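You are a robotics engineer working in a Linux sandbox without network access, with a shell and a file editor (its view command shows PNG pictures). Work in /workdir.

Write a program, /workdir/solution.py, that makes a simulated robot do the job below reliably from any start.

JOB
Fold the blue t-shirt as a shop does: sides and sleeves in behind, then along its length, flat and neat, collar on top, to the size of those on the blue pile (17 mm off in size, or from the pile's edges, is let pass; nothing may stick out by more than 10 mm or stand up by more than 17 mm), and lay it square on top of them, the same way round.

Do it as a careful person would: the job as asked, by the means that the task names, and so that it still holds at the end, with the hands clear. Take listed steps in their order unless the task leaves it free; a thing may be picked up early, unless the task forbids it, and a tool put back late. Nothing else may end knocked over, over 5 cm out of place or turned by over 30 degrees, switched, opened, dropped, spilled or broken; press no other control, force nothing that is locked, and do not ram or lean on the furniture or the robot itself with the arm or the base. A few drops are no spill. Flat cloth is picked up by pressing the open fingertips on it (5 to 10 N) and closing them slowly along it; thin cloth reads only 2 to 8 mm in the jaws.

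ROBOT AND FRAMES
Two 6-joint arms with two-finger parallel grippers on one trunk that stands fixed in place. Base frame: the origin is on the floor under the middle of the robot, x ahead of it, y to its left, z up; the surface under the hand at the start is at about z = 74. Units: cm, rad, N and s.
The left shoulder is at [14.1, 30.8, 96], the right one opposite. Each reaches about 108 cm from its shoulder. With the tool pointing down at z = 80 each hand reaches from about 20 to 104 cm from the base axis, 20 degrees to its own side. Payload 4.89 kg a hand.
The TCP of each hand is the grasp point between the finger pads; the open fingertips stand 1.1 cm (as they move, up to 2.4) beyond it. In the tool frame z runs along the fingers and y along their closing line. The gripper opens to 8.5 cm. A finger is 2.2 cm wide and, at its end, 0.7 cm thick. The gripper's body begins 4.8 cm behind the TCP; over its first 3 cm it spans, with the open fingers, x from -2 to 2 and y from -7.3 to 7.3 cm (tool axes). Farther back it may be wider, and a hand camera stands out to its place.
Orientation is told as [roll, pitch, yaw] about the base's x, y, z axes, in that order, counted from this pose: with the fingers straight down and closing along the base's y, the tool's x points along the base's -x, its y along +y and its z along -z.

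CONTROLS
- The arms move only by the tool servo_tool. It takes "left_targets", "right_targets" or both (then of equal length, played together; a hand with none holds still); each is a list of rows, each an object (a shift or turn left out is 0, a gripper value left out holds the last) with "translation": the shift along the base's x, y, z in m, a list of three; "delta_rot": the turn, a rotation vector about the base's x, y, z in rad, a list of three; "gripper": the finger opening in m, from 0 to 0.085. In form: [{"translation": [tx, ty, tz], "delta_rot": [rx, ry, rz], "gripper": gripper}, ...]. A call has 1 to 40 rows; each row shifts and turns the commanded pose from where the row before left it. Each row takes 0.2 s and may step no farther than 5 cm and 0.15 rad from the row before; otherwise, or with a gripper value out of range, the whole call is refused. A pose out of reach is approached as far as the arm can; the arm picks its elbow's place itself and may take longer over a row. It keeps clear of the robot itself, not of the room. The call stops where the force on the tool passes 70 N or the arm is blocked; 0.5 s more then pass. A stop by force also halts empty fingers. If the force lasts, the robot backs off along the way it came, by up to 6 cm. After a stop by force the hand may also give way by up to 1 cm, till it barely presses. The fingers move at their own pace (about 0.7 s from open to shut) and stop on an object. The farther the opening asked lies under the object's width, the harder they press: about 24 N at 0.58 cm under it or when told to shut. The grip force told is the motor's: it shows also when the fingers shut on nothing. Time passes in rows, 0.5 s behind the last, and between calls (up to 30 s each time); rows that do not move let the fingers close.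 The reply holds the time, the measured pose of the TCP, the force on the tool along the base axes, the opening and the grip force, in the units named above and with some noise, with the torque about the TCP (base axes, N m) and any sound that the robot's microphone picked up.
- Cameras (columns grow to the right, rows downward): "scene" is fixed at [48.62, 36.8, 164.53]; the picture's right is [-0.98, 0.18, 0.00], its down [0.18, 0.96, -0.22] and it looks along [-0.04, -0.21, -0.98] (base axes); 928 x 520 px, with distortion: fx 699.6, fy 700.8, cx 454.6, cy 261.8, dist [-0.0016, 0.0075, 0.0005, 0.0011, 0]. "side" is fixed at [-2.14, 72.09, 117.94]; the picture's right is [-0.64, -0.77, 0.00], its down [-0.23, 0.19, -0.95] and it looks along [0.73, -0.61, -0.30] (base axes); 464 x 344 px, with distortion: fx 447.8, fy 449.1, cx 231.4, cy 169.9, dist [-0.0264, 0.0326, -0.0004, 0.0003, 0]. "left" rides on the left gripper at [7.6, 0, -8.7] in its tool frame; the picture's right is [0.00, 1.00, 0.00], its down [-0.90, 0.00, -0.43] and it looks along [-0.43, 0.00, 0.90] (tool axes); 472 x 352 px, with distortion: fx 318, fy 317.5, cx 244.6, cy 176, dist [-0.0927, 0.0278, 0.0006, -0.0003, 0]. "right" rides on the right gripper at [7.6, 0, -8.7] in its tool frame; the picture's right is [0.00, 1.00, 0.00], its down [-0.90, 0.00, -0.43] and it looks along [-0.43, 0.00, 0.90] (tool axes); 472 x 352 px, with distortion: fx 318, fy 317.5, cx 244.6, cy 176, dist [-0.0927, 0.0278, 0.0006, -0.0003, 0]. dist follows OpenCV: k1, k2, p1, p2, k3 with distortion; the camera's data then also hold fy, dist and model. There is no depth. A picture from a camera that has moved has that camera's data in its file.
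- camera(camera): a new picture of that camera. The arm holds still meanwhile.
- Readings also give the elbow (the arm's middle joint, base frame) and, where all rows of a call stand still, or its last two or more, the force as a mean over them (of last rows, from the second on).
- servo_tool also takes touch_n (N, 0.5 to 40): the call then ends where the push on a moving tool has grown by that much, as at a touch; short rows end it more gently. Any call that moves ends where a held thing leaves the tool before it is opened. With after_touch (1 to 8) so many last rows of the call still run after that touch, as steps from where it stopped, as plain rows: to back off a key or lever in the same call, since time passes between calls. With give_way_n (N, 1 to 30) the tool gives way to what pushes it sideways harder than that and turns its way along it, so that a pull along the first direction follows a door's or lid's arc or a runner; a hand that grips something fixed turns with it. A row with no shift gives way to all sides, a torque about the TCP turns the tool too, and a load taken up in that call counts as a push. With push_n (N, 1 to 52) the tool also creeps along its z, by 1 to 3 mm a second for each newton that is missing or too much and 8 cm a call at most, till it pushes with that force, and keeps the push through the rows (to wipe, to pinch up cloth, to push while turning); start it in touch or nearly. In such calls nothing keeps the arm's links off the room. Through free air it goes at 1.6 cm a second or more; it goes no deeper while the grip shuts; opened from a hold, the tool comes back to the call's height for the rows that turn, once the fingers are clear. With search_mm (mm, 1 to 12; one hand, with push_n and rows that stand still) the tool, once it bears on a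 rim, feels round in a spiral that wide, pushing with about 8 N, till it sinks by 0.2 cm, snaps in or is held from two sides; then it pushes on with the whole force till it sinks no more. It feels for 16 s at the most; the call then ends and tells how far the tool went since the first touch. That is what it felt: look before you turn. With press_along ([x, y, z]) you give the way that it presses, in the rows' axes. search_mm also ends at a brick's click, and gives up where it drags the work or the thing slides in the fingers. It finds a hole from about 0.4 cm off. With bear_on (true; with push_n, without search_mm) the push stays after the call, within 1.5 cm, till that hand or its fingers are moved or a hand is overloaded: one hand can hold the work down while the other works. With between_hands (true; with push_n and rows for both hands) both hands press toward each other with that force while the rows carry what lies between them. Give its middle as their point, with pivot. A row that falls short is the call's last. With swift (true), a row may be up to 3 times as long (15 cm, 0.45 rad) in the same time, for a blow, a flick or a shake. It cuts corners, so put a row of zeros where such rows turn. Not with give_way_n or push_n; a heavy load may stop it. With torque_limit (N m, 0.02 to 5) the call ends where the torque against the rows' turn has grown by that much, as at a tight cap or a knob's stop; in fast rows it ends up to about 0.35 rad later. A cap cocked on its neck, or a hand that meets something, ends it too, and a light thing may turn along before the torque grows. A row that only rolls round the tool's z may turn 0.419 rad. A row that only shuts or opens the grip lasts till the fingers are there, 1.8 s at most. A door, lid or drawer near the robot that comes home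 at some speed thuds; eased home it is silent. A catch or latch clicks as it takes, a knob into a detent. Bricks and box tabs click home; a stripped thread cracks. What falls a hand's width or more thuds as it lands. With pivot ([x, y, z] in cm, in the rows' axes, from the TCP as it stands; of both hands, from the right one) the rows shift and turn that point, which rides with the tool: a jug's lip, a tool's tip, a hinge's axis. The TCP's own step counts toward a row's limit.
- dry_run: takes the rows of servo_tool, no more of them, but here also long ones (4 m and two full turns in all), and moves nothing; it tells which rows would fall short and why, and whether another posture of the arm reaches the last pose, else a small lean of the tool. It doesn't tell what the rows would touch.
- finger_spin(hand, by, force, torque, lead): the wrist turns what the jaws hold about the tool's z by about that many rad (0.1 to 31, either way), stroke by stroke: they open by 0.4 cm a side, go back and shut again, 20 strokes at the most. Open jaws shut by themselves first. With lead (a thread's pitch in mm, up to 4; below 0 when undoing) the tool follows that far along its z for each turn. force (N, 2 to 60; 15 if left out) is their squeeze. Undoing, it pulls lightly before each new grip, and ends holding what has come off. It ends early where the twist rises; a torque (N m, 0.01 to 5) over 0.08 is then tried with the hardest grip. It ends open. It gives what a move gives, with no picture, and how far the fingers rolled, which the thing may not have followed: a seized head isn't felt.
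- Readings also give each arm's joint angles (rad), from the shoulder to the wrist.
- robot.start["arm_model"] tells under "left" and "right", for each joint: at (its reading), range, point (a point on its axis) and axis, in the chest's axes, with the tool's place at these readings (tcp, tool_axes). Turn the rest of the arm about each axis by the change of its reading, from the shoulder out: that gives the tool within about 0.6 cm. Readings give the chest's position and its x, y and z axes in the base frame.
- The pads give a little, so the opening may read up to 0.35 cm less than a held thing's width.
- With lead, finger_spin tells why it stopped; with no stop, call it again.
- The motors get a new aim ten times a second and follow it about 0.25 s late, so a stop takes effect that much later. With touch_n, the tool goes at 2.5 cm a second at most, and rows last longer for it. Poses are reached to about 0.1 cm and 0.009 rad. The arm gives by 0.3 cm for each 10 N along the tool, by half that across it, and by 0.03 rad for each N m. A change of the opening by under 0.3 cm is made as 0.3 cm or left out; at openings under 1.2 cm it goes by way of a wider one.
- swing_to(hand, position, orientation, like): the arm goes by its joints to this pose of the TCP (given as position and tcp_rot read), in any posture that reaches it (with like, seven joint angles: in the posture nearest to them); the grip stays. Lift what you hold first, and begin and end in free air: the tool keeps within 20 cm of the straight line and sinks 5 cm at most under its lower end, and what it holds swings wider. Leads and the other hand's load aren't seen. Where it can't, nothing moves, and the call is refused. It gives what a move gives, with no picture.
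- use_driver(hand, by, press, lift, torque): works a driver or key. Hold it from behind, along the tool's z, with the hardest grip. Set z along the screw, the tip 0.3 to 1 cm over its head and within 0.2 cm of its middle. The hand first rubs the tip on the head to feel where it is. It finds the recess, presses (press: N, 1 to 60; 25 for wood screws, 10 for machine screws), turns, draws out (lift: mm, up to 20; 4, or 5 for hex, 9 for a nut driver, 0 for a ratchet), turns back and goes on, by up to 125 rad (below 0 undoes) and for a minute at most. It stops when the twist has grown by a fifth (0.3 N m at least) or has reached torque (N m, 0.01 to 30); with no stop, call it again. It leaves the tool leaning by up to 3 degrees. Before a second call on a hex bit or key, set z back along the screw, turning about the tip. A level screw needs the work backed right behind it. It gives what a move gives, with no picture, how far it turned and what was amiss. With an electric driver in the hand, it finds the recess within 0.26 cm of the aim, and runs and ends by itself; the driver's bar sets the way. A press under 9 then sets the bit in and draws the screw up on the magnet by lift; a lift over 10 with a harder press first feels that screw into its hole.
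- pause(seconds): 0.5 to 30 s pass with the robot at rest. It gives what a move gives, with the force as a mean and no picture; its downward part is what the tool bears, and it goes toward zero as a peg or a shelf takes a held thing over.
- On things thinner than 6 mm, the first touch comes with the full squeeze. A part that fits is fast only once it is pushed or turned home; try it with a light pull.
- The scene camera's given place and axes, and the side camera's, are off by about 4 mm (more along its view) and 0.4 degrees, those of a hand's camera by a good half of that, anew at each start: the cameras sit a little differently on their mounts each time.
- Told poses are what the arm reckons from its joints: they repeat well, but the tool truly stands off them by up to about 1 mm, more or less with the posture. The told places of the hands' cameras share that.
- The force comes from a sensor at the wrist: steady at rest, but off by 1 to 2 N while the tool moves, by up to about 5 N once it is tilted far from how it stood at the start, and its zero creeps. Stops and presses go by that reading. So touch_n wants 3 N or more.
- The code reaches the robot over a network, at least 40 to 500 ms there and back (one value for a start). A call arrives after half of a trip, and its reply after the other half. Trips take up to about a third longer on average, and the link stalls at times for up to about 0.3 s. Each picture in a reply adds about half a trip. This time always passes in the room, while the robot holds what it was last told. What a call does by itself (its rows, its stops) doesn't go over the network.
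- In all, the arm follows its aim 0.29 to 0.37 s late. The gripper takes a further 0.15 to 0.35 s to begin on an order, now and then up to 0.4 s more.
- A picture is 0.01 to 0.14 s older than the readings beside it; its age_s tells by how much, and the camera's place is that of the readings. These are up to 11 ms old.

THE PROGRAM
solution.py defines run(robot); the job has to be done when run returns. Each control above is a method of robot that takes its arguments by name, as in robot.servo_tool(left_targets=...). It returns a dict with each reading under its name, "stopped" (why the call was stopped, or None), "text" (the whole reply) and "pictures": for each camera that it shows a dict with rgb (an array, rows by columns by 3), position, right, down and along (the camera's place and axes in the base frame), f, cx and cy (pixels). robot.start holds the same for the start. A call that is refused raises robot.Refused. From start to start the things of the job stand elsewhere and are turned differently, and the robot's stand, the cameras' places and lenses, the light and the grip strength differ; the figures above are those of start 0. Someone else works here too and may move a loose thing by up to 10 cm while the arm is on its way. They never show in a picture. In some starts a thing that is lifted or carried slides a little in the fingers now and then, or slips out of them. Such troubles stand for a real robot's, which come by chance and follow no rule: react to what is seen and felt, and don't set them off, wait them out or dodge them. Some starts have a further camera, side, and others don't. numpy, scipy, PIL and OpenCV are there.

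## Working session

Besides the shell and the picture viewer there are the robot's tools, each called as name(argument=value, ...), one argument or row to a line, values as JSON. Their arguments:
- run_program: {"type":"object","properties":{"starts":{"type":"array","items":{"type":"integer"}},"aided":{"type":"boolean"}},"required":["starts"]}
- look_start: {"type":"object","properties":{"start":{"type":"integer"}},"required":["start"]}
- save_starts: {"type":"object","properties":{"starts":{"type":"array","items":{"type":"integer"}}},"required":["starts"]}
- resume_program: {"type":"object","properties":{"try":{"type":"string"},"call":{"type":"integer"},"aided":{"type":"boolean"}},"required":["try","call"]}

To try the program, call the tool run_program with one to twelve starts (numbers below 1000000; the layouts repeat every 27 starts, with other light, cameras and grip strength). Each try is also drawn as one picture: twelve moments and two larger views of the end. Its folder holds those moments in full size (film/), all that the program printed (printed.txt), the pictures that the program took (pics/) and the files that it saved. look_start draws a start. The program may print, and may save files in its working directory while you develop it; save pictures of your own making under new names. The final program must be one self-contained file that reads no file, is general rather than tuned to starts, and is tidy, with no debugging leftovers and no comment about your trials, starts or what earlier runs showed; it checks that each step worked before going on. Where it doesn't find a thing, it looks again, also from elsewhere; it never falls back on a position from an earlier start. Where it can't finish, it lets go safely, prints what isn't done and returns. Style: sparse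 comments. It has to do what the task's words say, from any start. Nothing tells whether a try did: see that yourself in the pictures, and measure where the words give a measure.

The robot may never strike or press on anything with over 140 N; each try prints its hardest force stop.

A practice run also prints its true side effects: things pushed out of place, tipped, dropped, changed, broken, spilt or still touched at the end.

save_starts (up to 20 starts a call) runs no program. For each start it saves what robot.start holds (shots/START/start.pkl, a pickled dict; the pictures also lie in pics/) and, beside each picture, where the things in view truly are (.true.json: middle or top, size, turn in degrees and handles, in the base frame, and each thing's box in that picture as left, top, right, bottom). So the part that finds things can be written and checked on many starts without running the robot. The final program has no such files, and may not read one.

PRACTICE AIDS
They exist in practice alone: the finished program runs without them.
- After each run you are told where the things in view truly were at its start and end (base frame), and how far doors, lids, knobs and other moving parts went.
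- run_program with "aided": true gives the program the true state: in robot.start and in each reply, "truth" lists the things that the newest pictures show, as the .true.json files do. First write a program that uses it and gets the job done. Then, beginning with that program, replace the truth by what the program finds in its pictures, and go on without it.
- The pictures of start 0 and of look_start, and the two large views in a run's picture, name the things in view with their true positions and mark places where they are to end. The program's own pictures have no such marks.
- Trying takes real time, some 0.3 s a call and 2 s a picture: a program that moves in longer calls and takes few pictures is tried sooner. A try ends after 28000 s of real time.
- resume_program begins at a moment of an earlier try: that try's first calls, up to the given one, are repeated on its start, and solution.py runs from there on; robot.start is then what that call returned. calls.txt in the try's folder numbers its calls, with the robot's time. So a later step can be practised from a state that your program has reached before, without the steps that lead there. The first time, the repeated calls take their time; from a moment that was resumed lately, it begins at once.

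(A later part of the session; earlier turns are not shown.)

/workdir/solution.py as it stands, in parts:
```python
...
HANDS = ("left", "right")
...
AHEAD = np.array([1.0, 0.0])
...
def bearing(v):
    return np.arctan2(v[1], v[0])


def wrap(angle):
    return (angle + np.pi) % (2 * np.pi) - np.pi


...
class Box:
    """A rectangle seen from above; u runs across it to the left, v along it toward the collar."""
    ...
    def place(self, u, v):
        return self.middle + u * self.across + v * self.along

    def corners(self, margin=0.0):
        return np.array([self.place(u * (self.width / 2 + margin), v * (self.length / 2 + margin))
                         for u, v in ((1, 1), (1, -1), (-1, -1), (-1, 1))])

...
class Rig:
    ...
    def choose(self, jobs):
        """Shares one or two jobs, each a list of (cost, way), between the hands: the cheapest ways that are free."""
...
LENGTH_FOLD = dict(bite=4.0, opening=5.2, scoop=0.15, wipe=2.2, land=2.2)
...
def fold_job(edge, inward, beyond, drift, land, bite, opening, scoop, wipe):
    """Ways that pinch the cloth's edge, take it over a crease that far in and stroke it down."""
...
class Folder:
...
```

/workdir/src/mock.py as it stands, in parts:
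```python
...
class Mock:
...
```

View /workdir/tmp/s1.png

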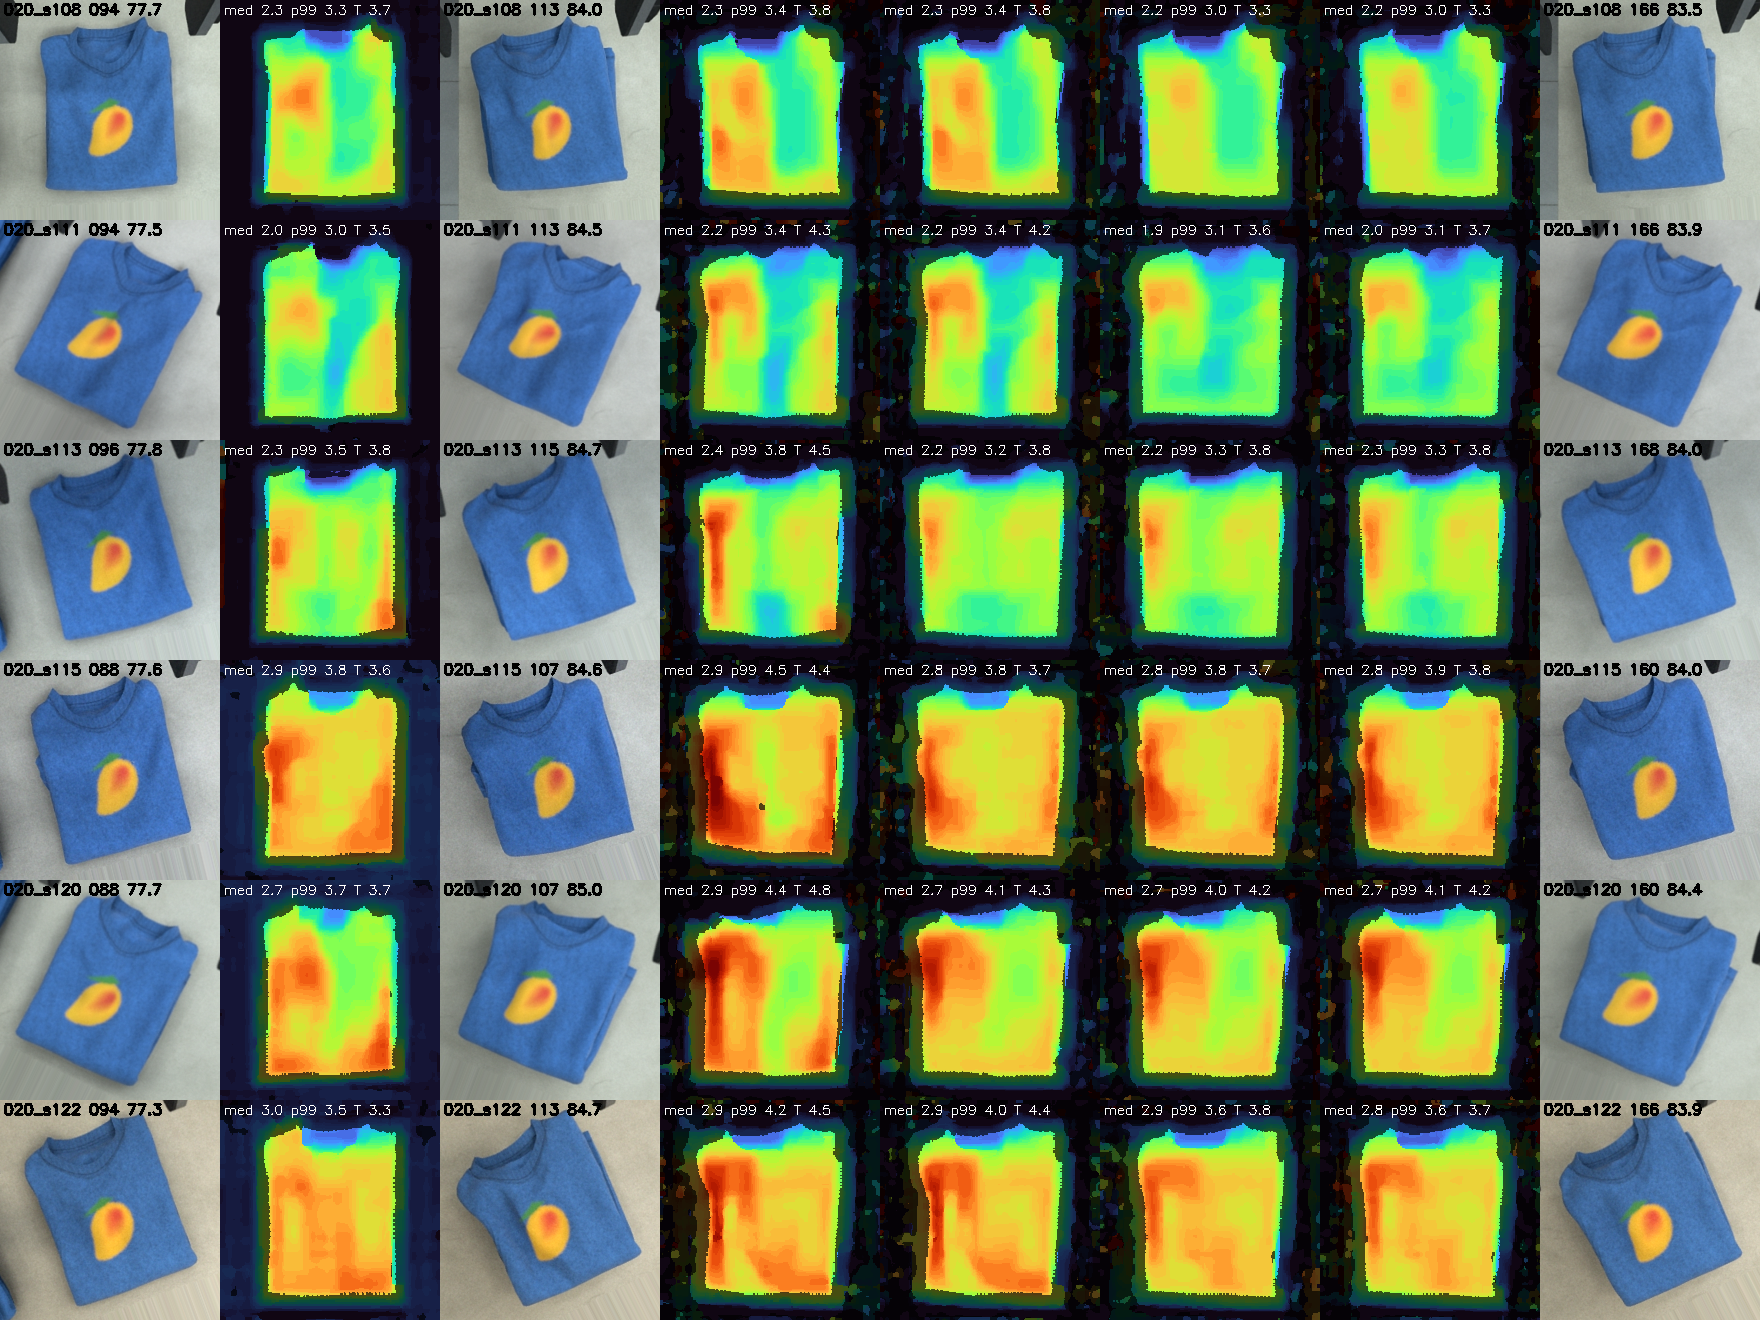

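```bash
cd /workdir; python3 tmp/a10.py 020 2>&1 | tail -14; cat tmp/a8.py | head -30; grep -h -E "strip|package|on pile" runs/020_start1{08,11,13,15,20,22}/log.txt | cut -c1-200
```

```text
020_108 [ 0.2  0.6  0.8 21.7 18.2] [-0.1  0.3  0.5 21.9 18.2] [ 2.0  2.3  1.3 21.1 18.0] [ 1.5  1.7  0.8 21.7 18.5] T 4.0 {lean: 0.15, turn: 0.085, ORDER: Y}
020_109 [-1.0  0.6 -0.2 21.2 18.2] [-0.9  0.9  0.2 21.0 18.0] [-0.1  1.5  0.3 20.8 17.8] [-1.1  0.8 -0.4 21.0 18.1] T 4.6 {lean: 0.15, turn: 0.085, ORDER: X, TEST: off}
020_111 [-1.1 -0.9 -1.3 22.2 16.9] [-1.8 -1.1 -1.4 22.0 16.3] [-1.0 -0.4 -1.2 21.6 16.4] [-1.2 -0.8 -1.2 22.0 16.8] T 3.7 {lean: 0.15, turn: 0.085, ORDER: Y}
020_113 [-1.0 -0.2 -1.3 21.0 17.5] [-1.3 -0.7 -1.7 21.0 17.4] [-0.8 -0.2 -1.3 20.2 17.3] [-0.3  0.1 -0.9 21.2 18.2] T 3.9 {lean: 0.15, turn: 0.085, ORDER: X, TEST: off}
020_115 [ 0.2  0.2  0.2 21.8 18.0] [-0.1 -0.1 -0.0 21.8 18.0] [ 2.5  2.1  1.5 20.5 17.3] [ 2.2  1.7  1.2 21.2 17.8] T 3.8 {lean: 0.15, turn: 0.085, ORDER: X}
020_120 [ 0.7  0.3 -0.9 21.8 17.7] [ 0.5  0.0 -1.2 21.8 17.7] [ 2.1  1.4 -0.9 20.6 17.9] [ 1.8  1.0 -1.3 21.5 18.2] T 3.7 {ORDER: X}
020_122 [-0.2  0.2 -0.5 21.7 18.1] [-0.4 -0.1 -0.9 21.8 18.3] [ 1.3  1.3 -0.6 20.9 18.2] [ 1.2  1.0 -0.4 21.4 18.6] T 3.6 {ORDER: Y}
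020_123 [ 3.4  1.1  0.4 21.7 16.7] [ 3.0  2.3  0.2 22.1 16.8] [ 5.3  5.4  2.7 17.9 15.2] [ 4.9  4.9  2.3 18.4 15.5] T 5.1 {lean: 0.15, turn: 0.085, ORDER: X}
020_125 [ 0.1  0.5  0.8 20.4 17.4] [ 1.0  1.1  1.3 21.4 17.6] [ 1.8  2.2  1.5 19.2 17.2] [ 1.5  1.7  1.4 19.4 17.7] T 4.0 {ORDER: X}
020_128 [-2.6 -0.6 -0.7 21.4 17.8] [-1.9  0.0 -0.3 21.6 17.8] [-0.1  1.3  0.2 20.8 17.9] [-0.6  0.3 -0.2 21.2 18.2] T 4.0 {ORDER: Y}
mean [-0.1  0.2 -0.3 21.5 17.6] [-0.2  0.3 -0.3 21.6 17.6] [ 1.3  1.7  0.4 20.4 17.3] [ 1.0  1.3  0.1 20.9 17.8]
import sys,re,glob,pickle; sys.path.insert(0,'/workdir/src')
from view import *
np.set_printoptions(precision=1,suppress=True,linewidth=220,floatmode='fixed')
def light(f):
    d=pickle.load(open(f,'rb')); T=d['truth'] or []
    return dict(tag=d.get('tag'),by=d['by'],tee=([t for t in T if t['name']=='blue t-shirt'] or [None])[0],pile=[t for t in T if t['name']!='blue t-shirt' and t['centre'][2]>78.5],f=f)
def corners(d,box):
    q=box.local(np.array(d['tee']['corners'])[:,:2])
    return np.array([q[(q@s).argmax()] for s in ((1,1),(-1,1),(1,-1),(-1,-1))])
def angles(c):
    TL,TR,BL,BR=c
    return np.degrees([np.arctan2(*(TL-BL)),np.arctan2(*(TR-BR)),np.arctan2(BR[1]-BL[1],BL[0]-BR[0]),np.arctan2(TR[1]-TL[1],TL[0]-TR[0])])
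if __name__=='__main__':
  for run in sys.argv[1:]:
    rows=[]
    for folder in sorted(glob.glob(f'runs/{run}_start*')):
        D=[light(f) for f in sorted(glob.glob(folder+'/p[0-9]*.pkl'))]
        L=open(folder+'/log.txt').read()
        var=(re.findall(r'layout \d+ (.*)',L) or [''])[0].replace('DRAG.','').replace("'",'')
        pre=[d for d in D if d['tag']=='line_up' and d['tee']]; post=[d for d in D if d['tag']=='check' and d['tee']]
        piles=[d['pile'][0] for d in D if d['pile']]
        if not pre or not post: continue
        t0,t=piles[0],piles[-1]; box=Box(t['centre'][:2],heading(np.radians(t['yaw']+90)))
        a=corners(pre[-1],Box(pre[-1]['tee']['centre'][:2],box.along)); b=corners(post[0],box)
        pinch=re.findall(r"n=7 +\('l', \[[^\]]*\], ([\d.]+), \[[^\]]*\]\)\n",L)
        rows.append((var,folder[5:].replace('start',''),'pile',box.local(np.array(t0['centre'][:2]))*-1,t['yaw']-t0['yaw'],'pre %.1f'%angles(a).mean(),'post',angles(b),'%.1f'%angles(b).mean(),'mid',b.mean(0),'uext %.1f'%np.ptp(b[:,0]),'T %.1f'%(post[0]['tee']['top_z']-80.2),pinch[-1:]))
    for r in sorted(rows,key=lambda r:r[0]): print(*r[1:],r[0])
[1274] strip [60.39, 1.49] -0.61 17.4 43.63
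[1436] package [46.03, 1.63] 179.65 17.3 22.84 [-0.1, -3.62] 0.93 0.41
[1599] package [47.54, 17.82] 2.09 17.42 23.08 [-0.19, -3.55] 0.92 0.31
[1720] package [52.32, 51.91] 2.41 17.42 23.07 [-0.11, -3.6] 0.92 0.23
[1893] on pile [-0.24, 0.71] 0.46 18.38 22.7 [-0.01, 0.6] 0.83 [-9.82, -10.67] [9.43, 11.99]
[1975] on pile [-0.34, 0.6] 0.03 18.22 22.53 [-0.13, 0.58] 0.9 [-9.97, -10.71] [9.23, 11.77]
[2105] on pile [-0.37, 0.54] -0.06 18.25 22.67 [-0.19, 0.55] 0.92 [-10.0, -10.9] [9.26, 11.77]
[2172] on pile [-0.29, 0.53] -0.33 18.14 22.73 [-0.09, 0.54] 0.9 [-9.97, -10.98] [9.11, 11.77]
[2209] on pile [-0.31, 0.53] -0.22 18.12 22.71 [-0.1, 0.54] 0.9 [-9.97, -10.97] [9.11, 11.77]
[1296] strip [56.26, 0.0] -4.04 17.45 42.93
[1458] package [41.43, 0.9] 174.01 17.7 23.17 [1.08, -2.35] 0.93 0.15
[1601] package [41.93, 16.96] -28.42 17.57 22.95 [0.78, -2.21] 0.93 0.38
[1701] package [44.19, 43.11] -27.43 17.74 22.95 [0.8, -2.33] 0.94 0.3
[1889] on pile [0.24, 0.31] 0.85 17.99 22.47 [0.48, 0.48] 0.79 [-9.03, -11.01] [9.84, 11.52]
[1963] on pile [0.17, 0.2] 0.91 17.95 22.47 [0.39, 0.36] 0.62 [-9.09, -11.11] [9.67, 11.42]
[2125] on pile [0.12, 0.01] 1.14 18.66 22.44 [0.32, 0.16] 0.89 [-9.35, -11.17] [9.94, 11.24]
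[2196] on pile [0.07, 0.02] 0.7 18.4 22.5 [0.33, 0.15] 0.54 [-9.23, -11.23] [9.59, 11.24]
[2232] on pile [0.07, 0.02] 0.74 18.44 22.49 [0.31, 0.14] 0.54 [-9.23, -11.23] [9.59, 11.24]
[1302] strip [58.71, 3.53] 6.68 17.22 43.42
[1469] package [44.16, 1.93] -174.14 17.3 22.93 [0.51, -2.63] 0.93 0.21
[1626] package [53.53, 14.22] 14.78 17.37 22.86 [0.48, -2.38] 0.93 0.2
[1734] package [75.91, 44.08] 14.59 17.25 22.71 [0.39, -2.22] 0.94 0.26
[1951] on pile [-0.01, 0.39] -1.16 18.86 22.41 [0.4, 0.41] 0.5 [-9.63, -10.91] [9.48, 11.39]
[2106] on pile [-0.04, 0.23] -0.2 18.95 22.68 [0.14, 0.16] 0.69 [-9.82, -11.14] [9.69, 11.45]
[2175] on pile [-0.8, 0.37] 0.04 18.7 22.72 [-0.64, 0.29] 1.35 [-10.48, -11.02] [8.92, 11.63]
[2241] on pile [-0.78, 0.39] -0.2 18.64 22.73 [-0.6, 0.25] 1.36 [-10.49, -11.02] [8.87, 11.63]
[1226] strip [58.94, 0.26] -0.06 17.2 43.71
[1396] package [44.77, 0.42] 179.53 17.4 23.36 [-0.31, -3.19] 0.91 0.47
[1547] package [48.37, 16.48] 15.91 17.67 23.55 [-0.26, -3.05] 0.9 0.5
[1662] package [59.72, 59.27] 14.06 17.69 23.29 [-0.36, -2.96] 0.91 0.44
[1864] on pile [0.16, -0.08] -1.93 18.67 22.16 [0.76, 0.11] 0.68 [-9.59, -11.55] [9.83, 10.77]
[1989] on pile [0.38, 0.02] -2.13 19.15 22.39 [0.9, 0.1] 1.25 [-9.66, -11.62] [10.4, 11.21]
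[2075] on pile [0.36, -0.02] -2.08 19.03 22.44 [0.9, 0.04] 1.25 [-9.59, -11.62] [10.4, 11.15]
[2154] on pile [0.3, -0.02] -2.24 18.77 22.47 [0.87, 0.05] 1.19 [-9.57, -11.68] [10.33, 11.15]
[2193] on pile [0.33, -0.08] -2.19 18.67 22.33 [0.9, 0.06] 1.19 [-9.57, -11.62] [10.33, 11.15]
[1146] strip [56.31, 1.02] 1.2 17.01 43.83
[1319] package [41.55, 0.66] -177.09 17.44 23.12 [1.05, -3.12] 0.93 0.26
[1466] package [42.78, 17.58] -30.82 17.59 22.84 [0.78, -3.09] 0.94 0.22
[1557] package [46.16, 42.96] -26.14 17.55 22.76 [0.86, -3.1] 0.94 0.13
[1739] on pile [0.31, 0.49] -1.27 18.42 22.26 [1.05, 0.78] 1.08 [-9.64, -10.77] [10.19, 11.45]
[1865] on pile [0.55, 0.36] -0.88 19.07 22.49 [1.2, 0.6] 1.48 [-9.71, -11.0] [10.59, 11.45]
[1948] on pile [0.34, 0.52] -0.54 18.97 22.65 [0.94, 0.65] 1.22 [-9.78, -10.88] [10.33, 11.71]
[2045] on pile [0.31, 0.53] -0.69 18.81 22.64 [0.98, 0.68] 0.97 [-9.78, -10.88] [10.07, 11.71]
[2083] on pile [0.28, 0.55] -0.8 18.81 22.61 [0.95, 0.66] 0.94 [-9.83, -10.91] [10.05, 11.71]
[1271] strip [56.53, 1.27] 0.53 17.2 43.95
[1449] package [41.95, 0.97] -178.95 17.21 23.24 [0.67, -3.35] 0.94 0.29
[1625] package [46.95, 15.75] 19.66 17.29 22.89 [0.68, -3.12] 0.94 0.38
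[1731] package [60.36, 50.55] 20.35 17.25 22.91 [0.73, -3.06] 0.93 0.45
[1909] on pile [0.17, 0.6] 0.41 17.6 22.33 [0.93, 0.68] 0.96 [-9.18, -10.61] [10.14, 11.69]
[1986] on pile [0.17, 0.6] 0.21 17.65 22.34 [0.95, 0.7] 0.79 [-9.18, -10.61] [9.97, 11.69]
[2126] on pile [0.48, 0.61] 0.09 18.4 22.52 [0.9, 0.6] 1.15 [-9.18, -10.88] [10.32, 11.78]
[2192] on pile [0.43, 0.62] -0.13 18.31 22.54 [0.89, 0.61] 0.88 [-9.08, -10.88] [10.06, 11.78]
[2225] on pile [0.43, 0.61] 0.03 18.22 22.53 [0.89, 0.59] 0.88 [-9.07, -10.88] [10.06, 11.78]
```

```bash
cd /workdir; grep -h "flat?" runs/0{19,20}_start*/log.txt | cut -c1-220 | head -90
```

```text
[ 492] flat? [3.71, 3.1, 3.02, 2.64, 2.55, 2.64, 2.37] 42.87 [0.86, 0.89, 0.94, 1.01, 0.96, 0.86] [18.76, 20.12] 1212.92
[ 531] flat? [3.2, 2.48, 2.3, 2.57, 2.3, 1.76, 1.68] 42.63 [0.84, 0.89, 0.93, 1.01, 0.96, 0.86] [18.94, 20.55] 1226.68
[ 802] flat? [1.19, 1.39, 1.19, 0.99, 0.79, 0.79, 0.79] 42.66 [0.91, 0.95, 0.99, 1.0, 0.97, 0.93] [19.02, 23.38] 1367.16
[ 847] flat? [1.16, 0.75, 0.55, 0.75, 0.35, -0.25, -0.04] 42.4 [0.9, 0.94, 0.99, 1.0, 0.96, 0.92] [18.56, 23.85] 1364.88
[ 569] flat? [1.66, 2.37, 2.74, 2.02, 1.84, 1.66, 1.48] 42.27 [0.83, 0.87, 0.9, 1.0, 0.94, 0.89] [19.49, 20.94] 1210.36
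[ 606] flat? [0.96, 0.87, 1.05, 0.96, 0.78, 0.51, 0.61] 41.81 [0.81, 0.85, 0.89, 0.99, 0.94, 0.87] [19.58, 21.33] 1230.68
[ 842] flat? [0.3, 0.52, 0.69, 0.71, 0.71, 0.71, 0.71] 43.35 [0.92, 0.97, 1.0, 1.02, 0.98, 0.95] [19.02, 17.27] 1325.08
[ 892] flat? [0.12, -0.08, -0.08, -0.06, 0.14, 0.12, 0.32] 42.66 [0.9, 0.96, 1.0, 1.0, 0.96, 0.93] [19.54, 17.0] 1323.72
[ 494] flat? [6.05, 5.4, 4.61, 3.88, 3.43, 2.98, 2.64] 41.2 [0.81, 0.86, 0.9, 0.96, 0.92, 0.81] [17.57, 21.03] 1114.8
[ 525] flat? [2.29, 2.36, 2.44, 2.1, 1.66, 1.17, 1.29] 40.94 [0.81, 0.85, 0.89, 0.95, 0.92, 0.83] [17.94, 20.88] 1170.08
[ 722] flat? [1.18, 1.18, 1.18, 0.98, 0.98, 0.98, 0.78] 42.69 [0.92, 0.96, 1.01, 1.0, 0.98, 0.92] [24.02, 19.25] 1375.92
[ 767] flat? [0.37, 0.37, 0.17, 0.37, 0.57, 0.37, 0.57] 42.15 [0.9, 0.95, 0.99, 0.99, 0.96, 0.92] [23.82, 19.63] 1376.2
[ 522] flat? [4.97, 4.34, 3.27, 2.72, 2.29, 1.92, 1.11] 42.68 [0.85, 0.9, 0.94, 1.0, 0.96, 0.91] [20.31, 20.87] 1247.68
[ 561] flat? [1.93, 0.67, 0.67, 0.93, 0.67, 0.4, 0.22] 41.58 [0.82, 0.87, 0.91, 0.97, 0.95, 0.9] [21.17, 20.16] 1279.16
[ 761] flat? [-0.0, 0.2, 0.2, 0.2, -0.0, -0.0, -0.0] 42.76 [0.94, 0.97, 0.99, 0.98, 0.98, 0.93] [21.16, 22.2] 1418.0
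[ 805] flat? [1.22, 0.73, 0.63, 0.76, 0.53, 0.37, 0.37] 42.36 [0.91, 0.94, 0.98, 0.98, 0.98, 0.92] [21.22, 23.32] 1385.64
[ 850] flat? [0.43, 0.17, -0.02, -0.02, -0.02, -0.22, -0.02] 42.17 [0.91, 0.93, 0.98, 0.98, 0.97, 0.91] [21.16, 23.35] 1398.16
[1165] flat? [0.6, 0.8, 0.8, 0.6, 0.4, 0.6, 0.6] 41.99 [0.89, 0.93, 0.97, 0.98, 0.96, 0.92] [17.06, 22.32] 1323.84
[1222] flat? [-0.2, -0.2, -0.2, -0.2, -0.2, -0.2, 0.4] 42.07 [0.9, 0.94, 0.97, 0.98, 0.96, 0.92] [17.14, 22.06] 1333.24
[1391] flat? [-0.0, -0.0, -0.4, -0.2, -0.2, -0.4, 0.4] 42.22 [0.9, 0.94, 0.98, 0.99, 0.97, 0.92] [16.54, 22.46] 1339.0
[1640] flat? [0.2, 0.2, 0.2, 0.2, 0.2, 0.2, 0.6] 42.51 [0.92, 0.96, 1.0, 0.99, 0.97, 0.93] [17.25, 21.36] 1341.2
[ 964] flat? [8.65, 1.76, 2.56, 3.22, 3.97, 5.21, 5.41] 42.69 [0.91, 0.94, 0.97, 0.98, 0.97, 0.8] [12.95, 19.47] 1142.12
[1021] flat? [0.94, 0.38, 0.25, 0.37, 1.32, 1.7, 2.72] 41.8 [0.87, 0.91, 0.97, 0.98, 0.95, 0.67] [13.11, 22.62] 1183.08
[1308] flat? [0.38, 0.58, 0.58, 0.58, 0.58, 0.78, 1.18] 43.29 [0.92, 0.97, 1.01, 1.02, 0.98, 0.93] [22.41, 19.2] 1361.28
[1352] flat? [-0.04, -0.24, -0.44, -0.24, -0.24, -0.44, 0.16] 42.8 [0.92, 0.96, 1.0, 1.01, 0.96, 0.93] [22.16, 19.47] 1376.32
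[ 535] flat? [2.53, 1.93, 1.82, 2.01, 2.27, 2.17, 2.01] 42.91 [0.84, 0.88, 0.92, 1.01, 0.98, 0.83] [18.14, 20.15] 1197.96
[ 583] flat? [2.37, 1.76, 1.76, 1.48, 1.66, 1.48, 1.3] 42.15 [0.82, 0.86, 0.9, 0.99, 0.97, 0.84] [18.92, 20.1] 1201.84
[1117] flat? [0.12, 0.05, 0.42, 0.37, 0.68, 1.06, 1.19] 43.04 [0.85, 0.89, 0.91, 0.98, 1.02, 0.94] [20.51, 21.8] 1302.56
[1177] flat? [-0.16, -0.28, -0.47, -0.65, -0.16, -0.16, -0.09] 42.65 [0.84, 0.88, 0.91, 0.97, 1.0, 0.93] [20.67, 21.74] 1309.24
[1423] flat? [-0.21, -0.01, -0.21, -0.2, -0.01, -0.01, 0.39] 43.57 [0.92, 0.96, 1.0, 1.01, 1.0, 0.95] [23.07, 23.33] 1437.96
[ 732] flat? [5.17, 4.0, 3.38, 3.2, 2.66, 2.3, 1.5] 42.58 [0.84, 0.9, 0.94, 1.0, 1.0, 0.93] [20.78, 20.02] 1245.24
[ 783] flat? [3.55, 2.02, 1.86, 1.4, 1.13, 0.86, 0.95] 42.29 [0.82, 0.88, 0.92, 0.99, 0.99, 0.92] [21.52, 19.27] 1265.6
[ 978] flat? [0.6, 0.6, 0.4, 0.4, 0.6, 0.6, -0.4] 37.29 [0.81, 0.87, 0.86, 0.85, 0.81, 0.78] [21.19, 21.61] 1193.64
[1028] flat? [0.2, -0.4, -0.4, -0.2, -0.4, -0.0, -4.6] 36.71 [0.79, 0.87, 0.84, 0.83, 0.8, 0.77] [21.6, 21.6] 1199.0
[1329] flat? [-2.0, -2.83, -3.51, -3.7, -3.99, -4.38, -8.02] 38.92 [0.82, 0.91, 0.91, 0.77, 0.76, 0.73] [22.4, 18.55] 1269.52
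[1562] flat? [1.12, 1.12, 0.93, 0.73, 0.53, 0.53, 0.33] 41.34 [0.88, 0.93, 0.98, 0.96, 0.96, 0.91] [24.16, 24.28] 1388.96
[ 512] flat? [4.72, 4.18, 3.29, 2.93, 2.75, 2.39, 1.86] 42.08 [0.81, 0.86, 0.9, 0.99, 0.95, 0.89] [21.11, 20.78] 1208.68
[ 548] flat? [1.68, 0.69, 0.24, 0.15, -0.02, -0.11, 0.15] 41.73 [0.81, 0.86, 0.89, 0.98, 0.95, 0.89] [21.44, 20.71] 1277.52
[ 753] flat? [0.58, 0.97, 1.17, 0.97, 0.77, 0.77, 0.57] 42.99 [0.93, 0.97, 1.01, 1.0, 0.98, 0.93] [24.27, 23.18] 1416.84
[ 799] flat? [0.75, 0.75, 0.75, 0.75, 0.35, -0.05, 0.15] 42.74 [0.92, 0.97, 1.01, 1.0, 0.97, 0.93] [24.53, 23.16] 1422.28
[ 580] flat? [1.95, 1.8, 1.8, 1.69, 1.69, 1.43, 1.35] 41.48 [0.8, 0.85, 0.89, 0.98, 0.93, 0.8] [18.62, 20.26] 1166.16
[ 614] flat? [1.5, 1.14, 1.05, 1.05, 0.69, 0.33, 0.33] 41.43 [0.79, 0.84, 0.89, 0.98, 0.92, 0.81] [19.17, 20.45] 1190.76
[ 809] flat? [0.8, 0.8, 1.0, 1.0, 0.8, 0.6, 0.8] 42.87 [0.92, 0.95, 1.0, 1.01, 0.97, 0.93] [24.0, 23.01] 1409.28
[ 858] flat? [0.6, 0.8, 0.6, 0.8, 0.6, 0.4, 0.4] 42.46 [0.91, 0.94, 0.99, 1.0, 0.96, 0.92] [23.93, 23.27] 1401.56
[ 506] flat? [3.11, 3.29, 3.1, 2.75, 2.66, 2.3, 2.03] 41.78 [0.81, 0.86, 0.9, 0.99, 0.93, 0.85] [18.33, 20.91] 1175.04
[ 544] flat? [2.84, 1.85, 1.77, 1.68, 1.32, 1.05, 1.14] 41.22 [0.8, 0.85, 0.88, 0.97, 0.92, 0.84] [18.13, 21.28] 1191.24
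[ 718] flat? [0.78, 1.18, 0.98, 0.98, 1.18, 0.98, 1.18] 42.45 [0.91, 0.94, 0.98, 0.98, 0.95, 0.92] [19.53, 22.86] 1352.2
[ 761] flat? [0.74, 0.74, 0.54, 0.94, 0.54, 0.34, 0.94] 42.2 [0.9, 0.93, 0.98, 0.97, 0.95, 0.92] [19.57, 23.04] 1349.44
[ 546] flat? [2.88, 3.29, 2.95, 2.59, 2.25, 2.06, 1.62] 42.41 [0.83, 0.88, 0.92, 1.0, 0.96, 0.83] [17.26, 21.19] 1182.32
[ 579] flat? [2.75, 1.86, 1.86, 1.95, 1.94, 1.05, 0.87] 41.98 [0.81, 0.88, 0.93, 0.99, 0.94, 0.78] [16.78, 22.07] 1184.6
[ 833] flat? [1.78, 1.97, 1.77, 1.37, 1.17, 0.57, 0.17] 43.11 [0.91, 0.95, 1.0, 1.01, 0.99, 0.94] [24.5, 23.93] 1428.12
[ 883] flat? [0.95, 0.75, 0.55, 0.35, -0.04, -0.25, -0.05] 43.16 [0.92, 0.95, 1.0, 1.01, 0.99, 0.94] [24.51, 23.75] 1442.48
[ 467] flat? [4.42, 3.72, 2.9, 2.73, 2.92, 2.82, 2.55] 43.07 [0.83, 0.88, 0.95, 1.0, 0.94, 0.84] [18.84, 19.86] 1178.72
[ 572] flat? [3.63, 2.47, 2.64, 2.47, 2.12, 1.78, 1.4] 42.35 [0.81, 0.88, 0.93, 1.0, 0.95, 0.86] [19.83, 20.27] 1207.36
[ 892] flat? [0.79, 0.97, 0.97, 0.77, 0.77, 0.77, 0.77] 42.36 [0.91, 0.94, 0.95, 0.98, 0.97, 0.91] [22.09, 22.58] 1373.2
[ 936] flat? [0.97, 0.58, 0.57, 0.57, 0.37, 0.57, 0.57] 42.13 [0.9, 0.93, 0.95, 0.98, 0.96, 0.91] [21.88, 23.19] 1374.32
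[ 679] flat? [2.51, 2.66, 2.95, 2.95, 3.03, 3.85, 3.22] 41.37 [0.81, 0.85, 0.88, 0.97, 0.95, 0.81] [19.39, 19.71] 1137.08
[ 732] flat? [1.06, 0.77, 1.14, 0.62, 1.14, 1.32, 1.66] 40.38 [0.8, 0.83, 0.86, 0.95, 0.92, 0.8] [19.38, 20.15] 1167.68
[1024] flat? [-0.0, 0.2, 0.4, 0.6, 1.0, 1.2, 1.4] 42.39 [0.9, 0.94, 0.96, 1.0, 0.96, 0.92] [23.83, 22.56] 1385.56
[1091] flat? [-0.0, -0.0, -0.0, -0.4, -0.0, -0.0, -0.0] 41.51 [0.89, 0.92, 0.95, 0.98, 0.94, 0.9] [24.09, 22.71] 1384.08
[ 487] flat? [3.36, 3.0, 3.1, 2.93, 2.92, 2.82, 2.57] 41.99 [0.82, 0.86, 0.89, 0.99, 0.95, 0.86] [19.53, 20.04] 1165.04
[ 590] flat? [3.11, 2.22, 2.13, 2.21, 2.13, 1.68, 1.32] 41.63 [0.8, 0.85, 0.89, 0.98, 0.93, 0.83] [19.22, 21.06] 1177.88
[ 937] flat? [0.89, 0.89, 0.89, 0.49, 0.69, 0.69, 1.09] 42.9 [0.9, 0.94, 0.96, 1.01, 0.97, 0.93] [23.92, 22.45] 1383.12
[ 979] flat? [0.29, 0.11, -0.12, -0.12, -0.3, -0.3, 0.28] 42.54 [0.9, 0.93, 0.96, 1.0, 0.96, 0.93] [23.86, 22.5] 1393.6
[ 529] flat? [3.38, 2.93, 2.75, 2.31, 2.22, 2.13, 1.86] 42.89 [0.84, 0.88, 0.92, 1.01, 0.95, 0.9] [20.05, 20.6] 1237.64
[ 611] flat? [1.56, 0.75, 1.11, 1.19, 0.91, 0.83, 0.93] 42.35 [0.84, 0.89, 0.92, 1.0, 0.95, 0.89] [20.25, 21.14] 1276.08
[ 917] flat? [0.24, 0.48, 0.64, 0.66, 0.84, 0.69, 0.87] 43.22 [0.92, 0.98, 1.0, 1.0, 0.99, 0.95] [21.29, 17.86] 1363.92
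[ 973] flat? [-0.34, -0.18, -0.18, -0.18, -0.36, -0.16, 0.24] 42.87 [0.91, 0.97, 1.0, 1.0, 0.98, 0.94] [21.17, 17.88] 1375.08
[ 509] flat? [8.02, 3.98, 4.08, 3.27, 2.27, 1.66, 1.03] 42.71 [0.82, 0.87, 0.91, 1.01, 0.95, 0.87] [19.52, 21.15] 1194.08
[ 603] flat? [0.72, 0.46, 0.72, 0.56, -0.33, -0.25, -0.07] 41.94 [0.81, 0.86, 0.9, 0.99, 0.94, 0.86] [19.5, 21.23] 1242.96
[ 897] flat? [0.18, -0.62, -0.62, -0.22, -0.42, -0.22, 0.18] 42.9 [0.92, 0.95, 0.99, 1.0, 0.98, 0.93] [18.58, 23.04] 1386.2
[ 926] flat? [0.51, 0.32, 0.52, 0.52, 0.52, 0.71, 0.71] 42.47 [0.91, 0.93, 0.99, 0.98, 0.98, 0.93] [20.63, 23.27] 1376.2
[ 991] flat? [0.12, -0.47, -0.45, -0.27, -0.27, -0.07, 0.32] 42.24 [0.9, 0.93, 0.99, 0.98, 0.97, 0.92] [20.26, 23.34] 1381.68
[1376] flat? [1.34, 1.23, 1.09, 0.9, 0.41, 0.6, 0.76] 41.94 [0.89, 0.92, 0.97, 0.98, 0.96, 0.92] [18.76, 24.79] 1326.16
[1417] flat? [0.62, -0.21, -0.35, -0.35, -0.55, -0.35, 0.08] 41.72 [0.9, 0.93, 0.98, 0.97, 0.96, 0.92] [18.96, 24.27] 1351.64
[1637] flat? [0.57, 0.97, 1.17, 0.97, 0.97, 1.37, 1.97] 41.62 [0.89, 0.94, 0.98, 0.97, 0.94, 0.91] [21.69, 23.14] 1333.52
[1685] flat? [0.19, 0.59, 0.79, 0.59, 0.79, 0.79, 1.39] 41.06 [0.88, 0.92, 0.96, 0.95, 0.93, 0.89] [22.23, 23.0] 1332.0
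[ 377] flat? [3.56, 2.48, 1.95, 1.95, 2.04, 1.95, 1.77] 42.85 [0.84, 0.88, 0.92, 1.01, 0.96, 0.91] [20.52, 20.65] 1250.32
[ 434] flat? [1.85, 0.94, 1.02, 0.95, 0.67, 0.49, 0.59] 42.44 [0.83, 0.87, 0.92, 1.0, 0.96, 0.91] [20.83, 20.81] 1287.16
[ 783] flat? [0.4, 0.6, 0.6, 0.4, 0.2, -0.0, -0.0] 43.02 [0.92, 0.97, 1.01, 1.01, 0.99, 0.95] [20.57, 23.57] 1429.56
[ 506] flat? [3.29, 2.93, 2.75, 2.57, 2.66, 2.57, 2.21] 42.78 [0.84, 0.88, 0.92, 1.01, 0.96, 0.9] [21.62, 20.71] 1243.6
[ 592] flat? [2.64, 1.84, 2.09, 2.11, 1.66, 1.48, 1.3] 42.19 [0.84, 0.88, 0.91, 0.99, 0.95, 0.89] [21.62, 21.42] 1268.32
[ 877] flat? [0.79, 0.99, 0.99, 0.79, 0.59, 0.59, 0.39] 43.7 [0.92, 0.98, 1.02, 1.02, 1.0, 0.95] [20.29, 24.12] 1423.92
[ 926] flat? [0.59, 0.39, 0.39, 0.19, -0.21, -0.41, -0.21] 43.31 [0.91, 0.96, 1.01, 1.01, 0.99, 0.94] [20.48, 23.92] 1427.44
[ 336] flat? [5.95, 5.76, 4.52, 3.88, 3.37, 2.98, 2.45] 41.74 [0.82, 0.87, 0.92, 0.98, 0.91, 0.83] [17.52, 20.41] 1127.4
[ 399] flat? [3.02, 3.2, 3.11, 2.75, 2.49, 2.3, 1.14] 41.1 [0.8, 0.84, 0.89, 0.97, 0.92, 0.85] [19.23, 19.79] 1174.2
[ 732] flat? [0.98, 0.78, 0.78, 0.78, 0.78, 0.58, 0.58] 42.42 [0.91, 0.95, 0.99, 0.99, 0.96, 0.93] [21.6, 23.07] 1381.44
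[ 779] flat? [0.98, 0.38, -0.22, -0.02, -0.22, -0.42, -0.02] 42.26 [0.91, 0.94, 0.97, 0.99, 0.96, 0.92] [21.65, 23.22] 1390.28
[ 414] flat? [2.93, 2.47, 2.57, 2.57, 2.57, 2.38, 2.2] 42.3 [0.83, 0.87, 0.92, 1.0, 0.93, 0.85] [18.66, 20.38] 1195.8
[ 472] flat? [2.39, 1.84, 1.74, 1.74, 1.31, 1.3, 1.39] 41.78 [0.83, 0.87, 0.91, 0.98, 0.92, 0.84] [18.95, 20.97] 1210.4
```

```bash
cd /workdir; cat > tmp/t20.py <<'EOF'
import sys,pickle; sys.path.insert(0,'/workdir'); sys.path.insert(0,'/workdir/src')
import numpy as np, solution as S, mock
from solution import *
np.set_printoptions(precision=2,suppress=True,linewidth=200)
S.log=lambda *a:None
def setup(n):
    m=mock.Mock(n); f=Folder(m); f.edge=mock.EDGE[n]; f.rig.wall=f.edge+68; f.pile=m.pile; f.rig.pile=Box(m.pile.middle,m.pile.along,19.8,23.8,80.2)
    y=min(0.0,f.pile.corners()[:,1].min()-29); c=18+np.sqrt(max(29**2-max(30-abs(y),0)**2,16**2))
    f.spot=np.array([max(np.clip(46,f.edge+2.5,f.edge+9),c),y]); return f
def describe(ways,inward):
    out=[]
    for h in HANDS:
        if h in ways:
            R=ways[h][0][1]; E=ways[h][-4][1]; c=R[:2,1]*np.sign(R[:2,1]@inward)
            out.append('%s tw %.2f lean %.2f last %.2f'%(h[0],wrap(bearing(c)-bearing(inward)),np.arcsin(R[2,0])*np.sign(R[:2,0]@[0,1]),np.arcsin(E[:2,2]@-inward)))
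    return ' | '.join(out)
if __name__=='__main__':
  for n in range(27):
    f=setup(n); strip=Box(f.spot+[22,0],AHEAD,17.3,43.4); crease=strip.length/2-22.3-1.6
    jobs=[fold_job(strip.place(s*6.8,19.5),-strip.along,19.5-crease,s*.35*strip.across,**LENGTH_FOLD) for s in (1,-1)]
    w=f.rig.choose(jobs)
    print(n,f.edge,f.pile.middle,f.spot,describe(w,-strip.along) if w else None,flush=True)
EOF
time python3 tmp/t20.py; grep -v "^\[....\] #" runs/020_start123/log.txt | cut -c1-170 | tail -32
```

```text
0 29 [51.5 77.9] [38.  0.] l tw 0.00 lean 0.00 last 0.50 | r tw -0.00 lean 0.16 last 0.49
1 39 [73.  68.3] [46.  0.] l tw 0.00 lean 0.00 last 0.50 | r tw -0.00 lean 0.16 last 0.49
2 54 [90.9 39.9] [56.5  0. ] l tw 0.50 lean -0.47 last 0.66 | r tw -0.50 lean 0.47 last 0.66
3 24 [57.2 65.9] [34.  0.] l tw 0.00 lean 0.00 last 0.50 | r tw -0.00 lean 0.16 last 0.49
4 39 [68.2 47.5] [46.  0.] l tw 0.00 lean 0.00 last 0.50 | r tw -0.00 lean 0.16 last 0.49
5 34 [57. 76.] [43.  0.] l tw 0.00 lean 0.00 last 0.50 | r tw -0.00 lean 0.16 last 0.49
6 34 [59.5 34.8] [43.   -6.32] l tw 0.00 lean 0.00 last 0.50 | r tw -0.00 lean 0.16 last 0.49
7 29 [53.6 84.5] [38.  0.] l tw 0.00 lean 0.00 last 0.50 | r tw -0.00 lean 0.16 last 0.49
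8 29 [49.3 78.3] [38.  0.] l tw 0.00 lean 0.00 last 0.50 | r tw -0.00 lean 0.16 last 0.49
9 19 [48.  84.3] [34.  0.] l tw 0.00 lean 0.00 last 0.50 | r tw -0.00 lean 0.16 last 0.49
10 29 [63.  74.4] [38.  0.] l tw 0.00 lean 0.00 last 0.50 | r tw -0.00 lean 0.16 last 0.49
11 34 [52.2 73.4] [43.  0.] l tw 0.00 lean 0.00 last 0.50 | r tw -0.00 lean 0.16 last 0.49
12 24 [58.5 65.7] [34.  0.] l tw 0.00 lean 0.00 last 0.50 | r tw -0.00 lean 0.16 last 0.49
13 49 [71.7 32.9] [51.5 -8.6] l tw 0.50 lean -0.32 last 0.63 | r tw -0.25 lean 0.16 last 0.53
14 19 [52.3 75.3] [34.  0.] l tw 0.00 lean 0.00 last 0.50 | r tw -0.00 lean 0.16 last 0.49
15 24 [42.2 21.7] [ 44.19 -17.55] l tw 0.25 lean -0.47 last 0.55 | r tw 0.50 lean -0.32 last 0.63
16 19 [44.2 68. ] [34.  0.] l tw 0.00 lean 0.00 last 0.50 | r tw -0.00 lean 0.16 last 0.49
17 34 [58.  36.3] [43.   -2.95] l tw 0.00 lean 0.00 last 0.50 | r tw -0.00 lean 0.16 last 0.49
18 39 [58.6 72.9] [46.  0.] l tw 0.00 lean 0.00 last 0.50 | r tw -0.00 lean 0.16 last 0.49
19 34 [52.7 60.4] [43.  0.] l tw 0.00 lean 0.00 last 0.50 | r tw -0.00 lean 0.16 last 0.49
20 34 [49.4 80.9] [43.  0.] l tw 0.00 lean 0.00 last 0.50 | r tw -0.00 lean 0.16 last 0.49
21 34 [64.2 38. ] [43.  -3.5] l tw 0.00 lean 0.00 last 0.50 | r tw -0.00 lean 0.16 last 0.49
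22 29 [65.  59.9] [38.  0.] l tw 0.00 lean 0.00 last 0.50 | r tw -0.00 lean 0.16 last 0.49
23 39 [63.5 55.6] [46.  0.] l tw 0.00 lean 0.00 last 0.50 | r tw -0.00 lean 0.16 last 0.49
24 34 [66.3 74. ] [43.  0.] l tw 0.00 lean 0.00 last 0.50 | r tw -0.00 lean 0.16 last 0.49
25 24 [49.4 72.5] [34.  0.] l tw 0.00 lean 0.00 last 0.50 | r tw -0.00 lean 0.16 last 0.49
26 44 [71.5 43. ] [46.5  0. ] l tw 0.25 lean 0.00 last 0.50 | r tw -0.00 lean 0.16 last 0.49
[ 943] kept [0.21, 0.41, 0.68]
[ 943] beyond 1 [-0.75, -0.06]
[ 943] first crease 0.04 -0.53
[ 943] beyond -1 [7.17, 15.67]
[ 950] changed 0.01 2061
[1124] kept [0.24, 1.04, 0.02]
[1124] beyond -1 [0.12, -0.43]
[1135] relief fold_sides
[1135] strip [65.46, -15.42] 5.48 17.31 42.95
[1144] changed 0.04 2377
[1316] package [50.26, -17.09] -172.55 17.45 23.13 [0.42, -2.61] 0.86 1.14
[1317] off stage -11.11 14.0 2.85 25.86
[1317] slide right 1.11 [50.26, -17.09] [41.59, -7.56] 2.85
[1457] package [41.91, -7.33] -12.65 18.08 23.09 [0.14, -2.56] 0.88 0.94
[1457] off stage -2.51 4.19 0.06 26.17
[1457] slide right 0.01 [41.91, -7.33] [38.18, -4.17] 0.06
[1536] pile [42.42, 21.66] -4.33 18.26 22.3 80.45 [0.36, -4.18]
[1541] package [38.39, -4.49] -7.98 18.02 23.05 [0.23, -2.59] 0.88 0.98
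[1541] off stage -0.32 0.2 -0.02 26.14
[1560] relief line_up
[1564] changed 0.04 2261
[1713] on pile [0.08, 0.52] 3.37 18.81 21.68 [0.82, 0.64] 1.18 [-9.54, -10.87] [10.32, 11.49]
[1764] touch at 1.37 1.5
[1812] touch at 1.28 1.1
[1838] on pile [0.32, 0.33] 4.15 19.4 21.91 [1.22, 0.54] 1.6 [-9.56, -11.05] [10.73, 11.47]
[1853] pat 1 0.0 1.0 True
[1880] pat -1 0.0 1.0 True
[1912] on pile [0.12, 0.35] 4.23 19.41 21.91 [0.98, 0.51] 1.21 [-9.82, -11.19] [10.35, 11.47]
[1929] pat 1 0.6 -0.4 True
[1963] pat -1 0.6 -0.4 True
[1999] on pile [0.02, 0.37] 3.82 19.41 21.94 [0.93, 0.54] 1.2 [-9.84, -11.19] [10.33, 11.49]
[2035] on pile [0.03, 0.37] 3.77 19.41 21.94 [0.93, 0.52] 1.2 [-9.85, -11.19] [10.33, 11.47]
real	0m9.365s
user	0m9.044s
sys	0m0.108s
```

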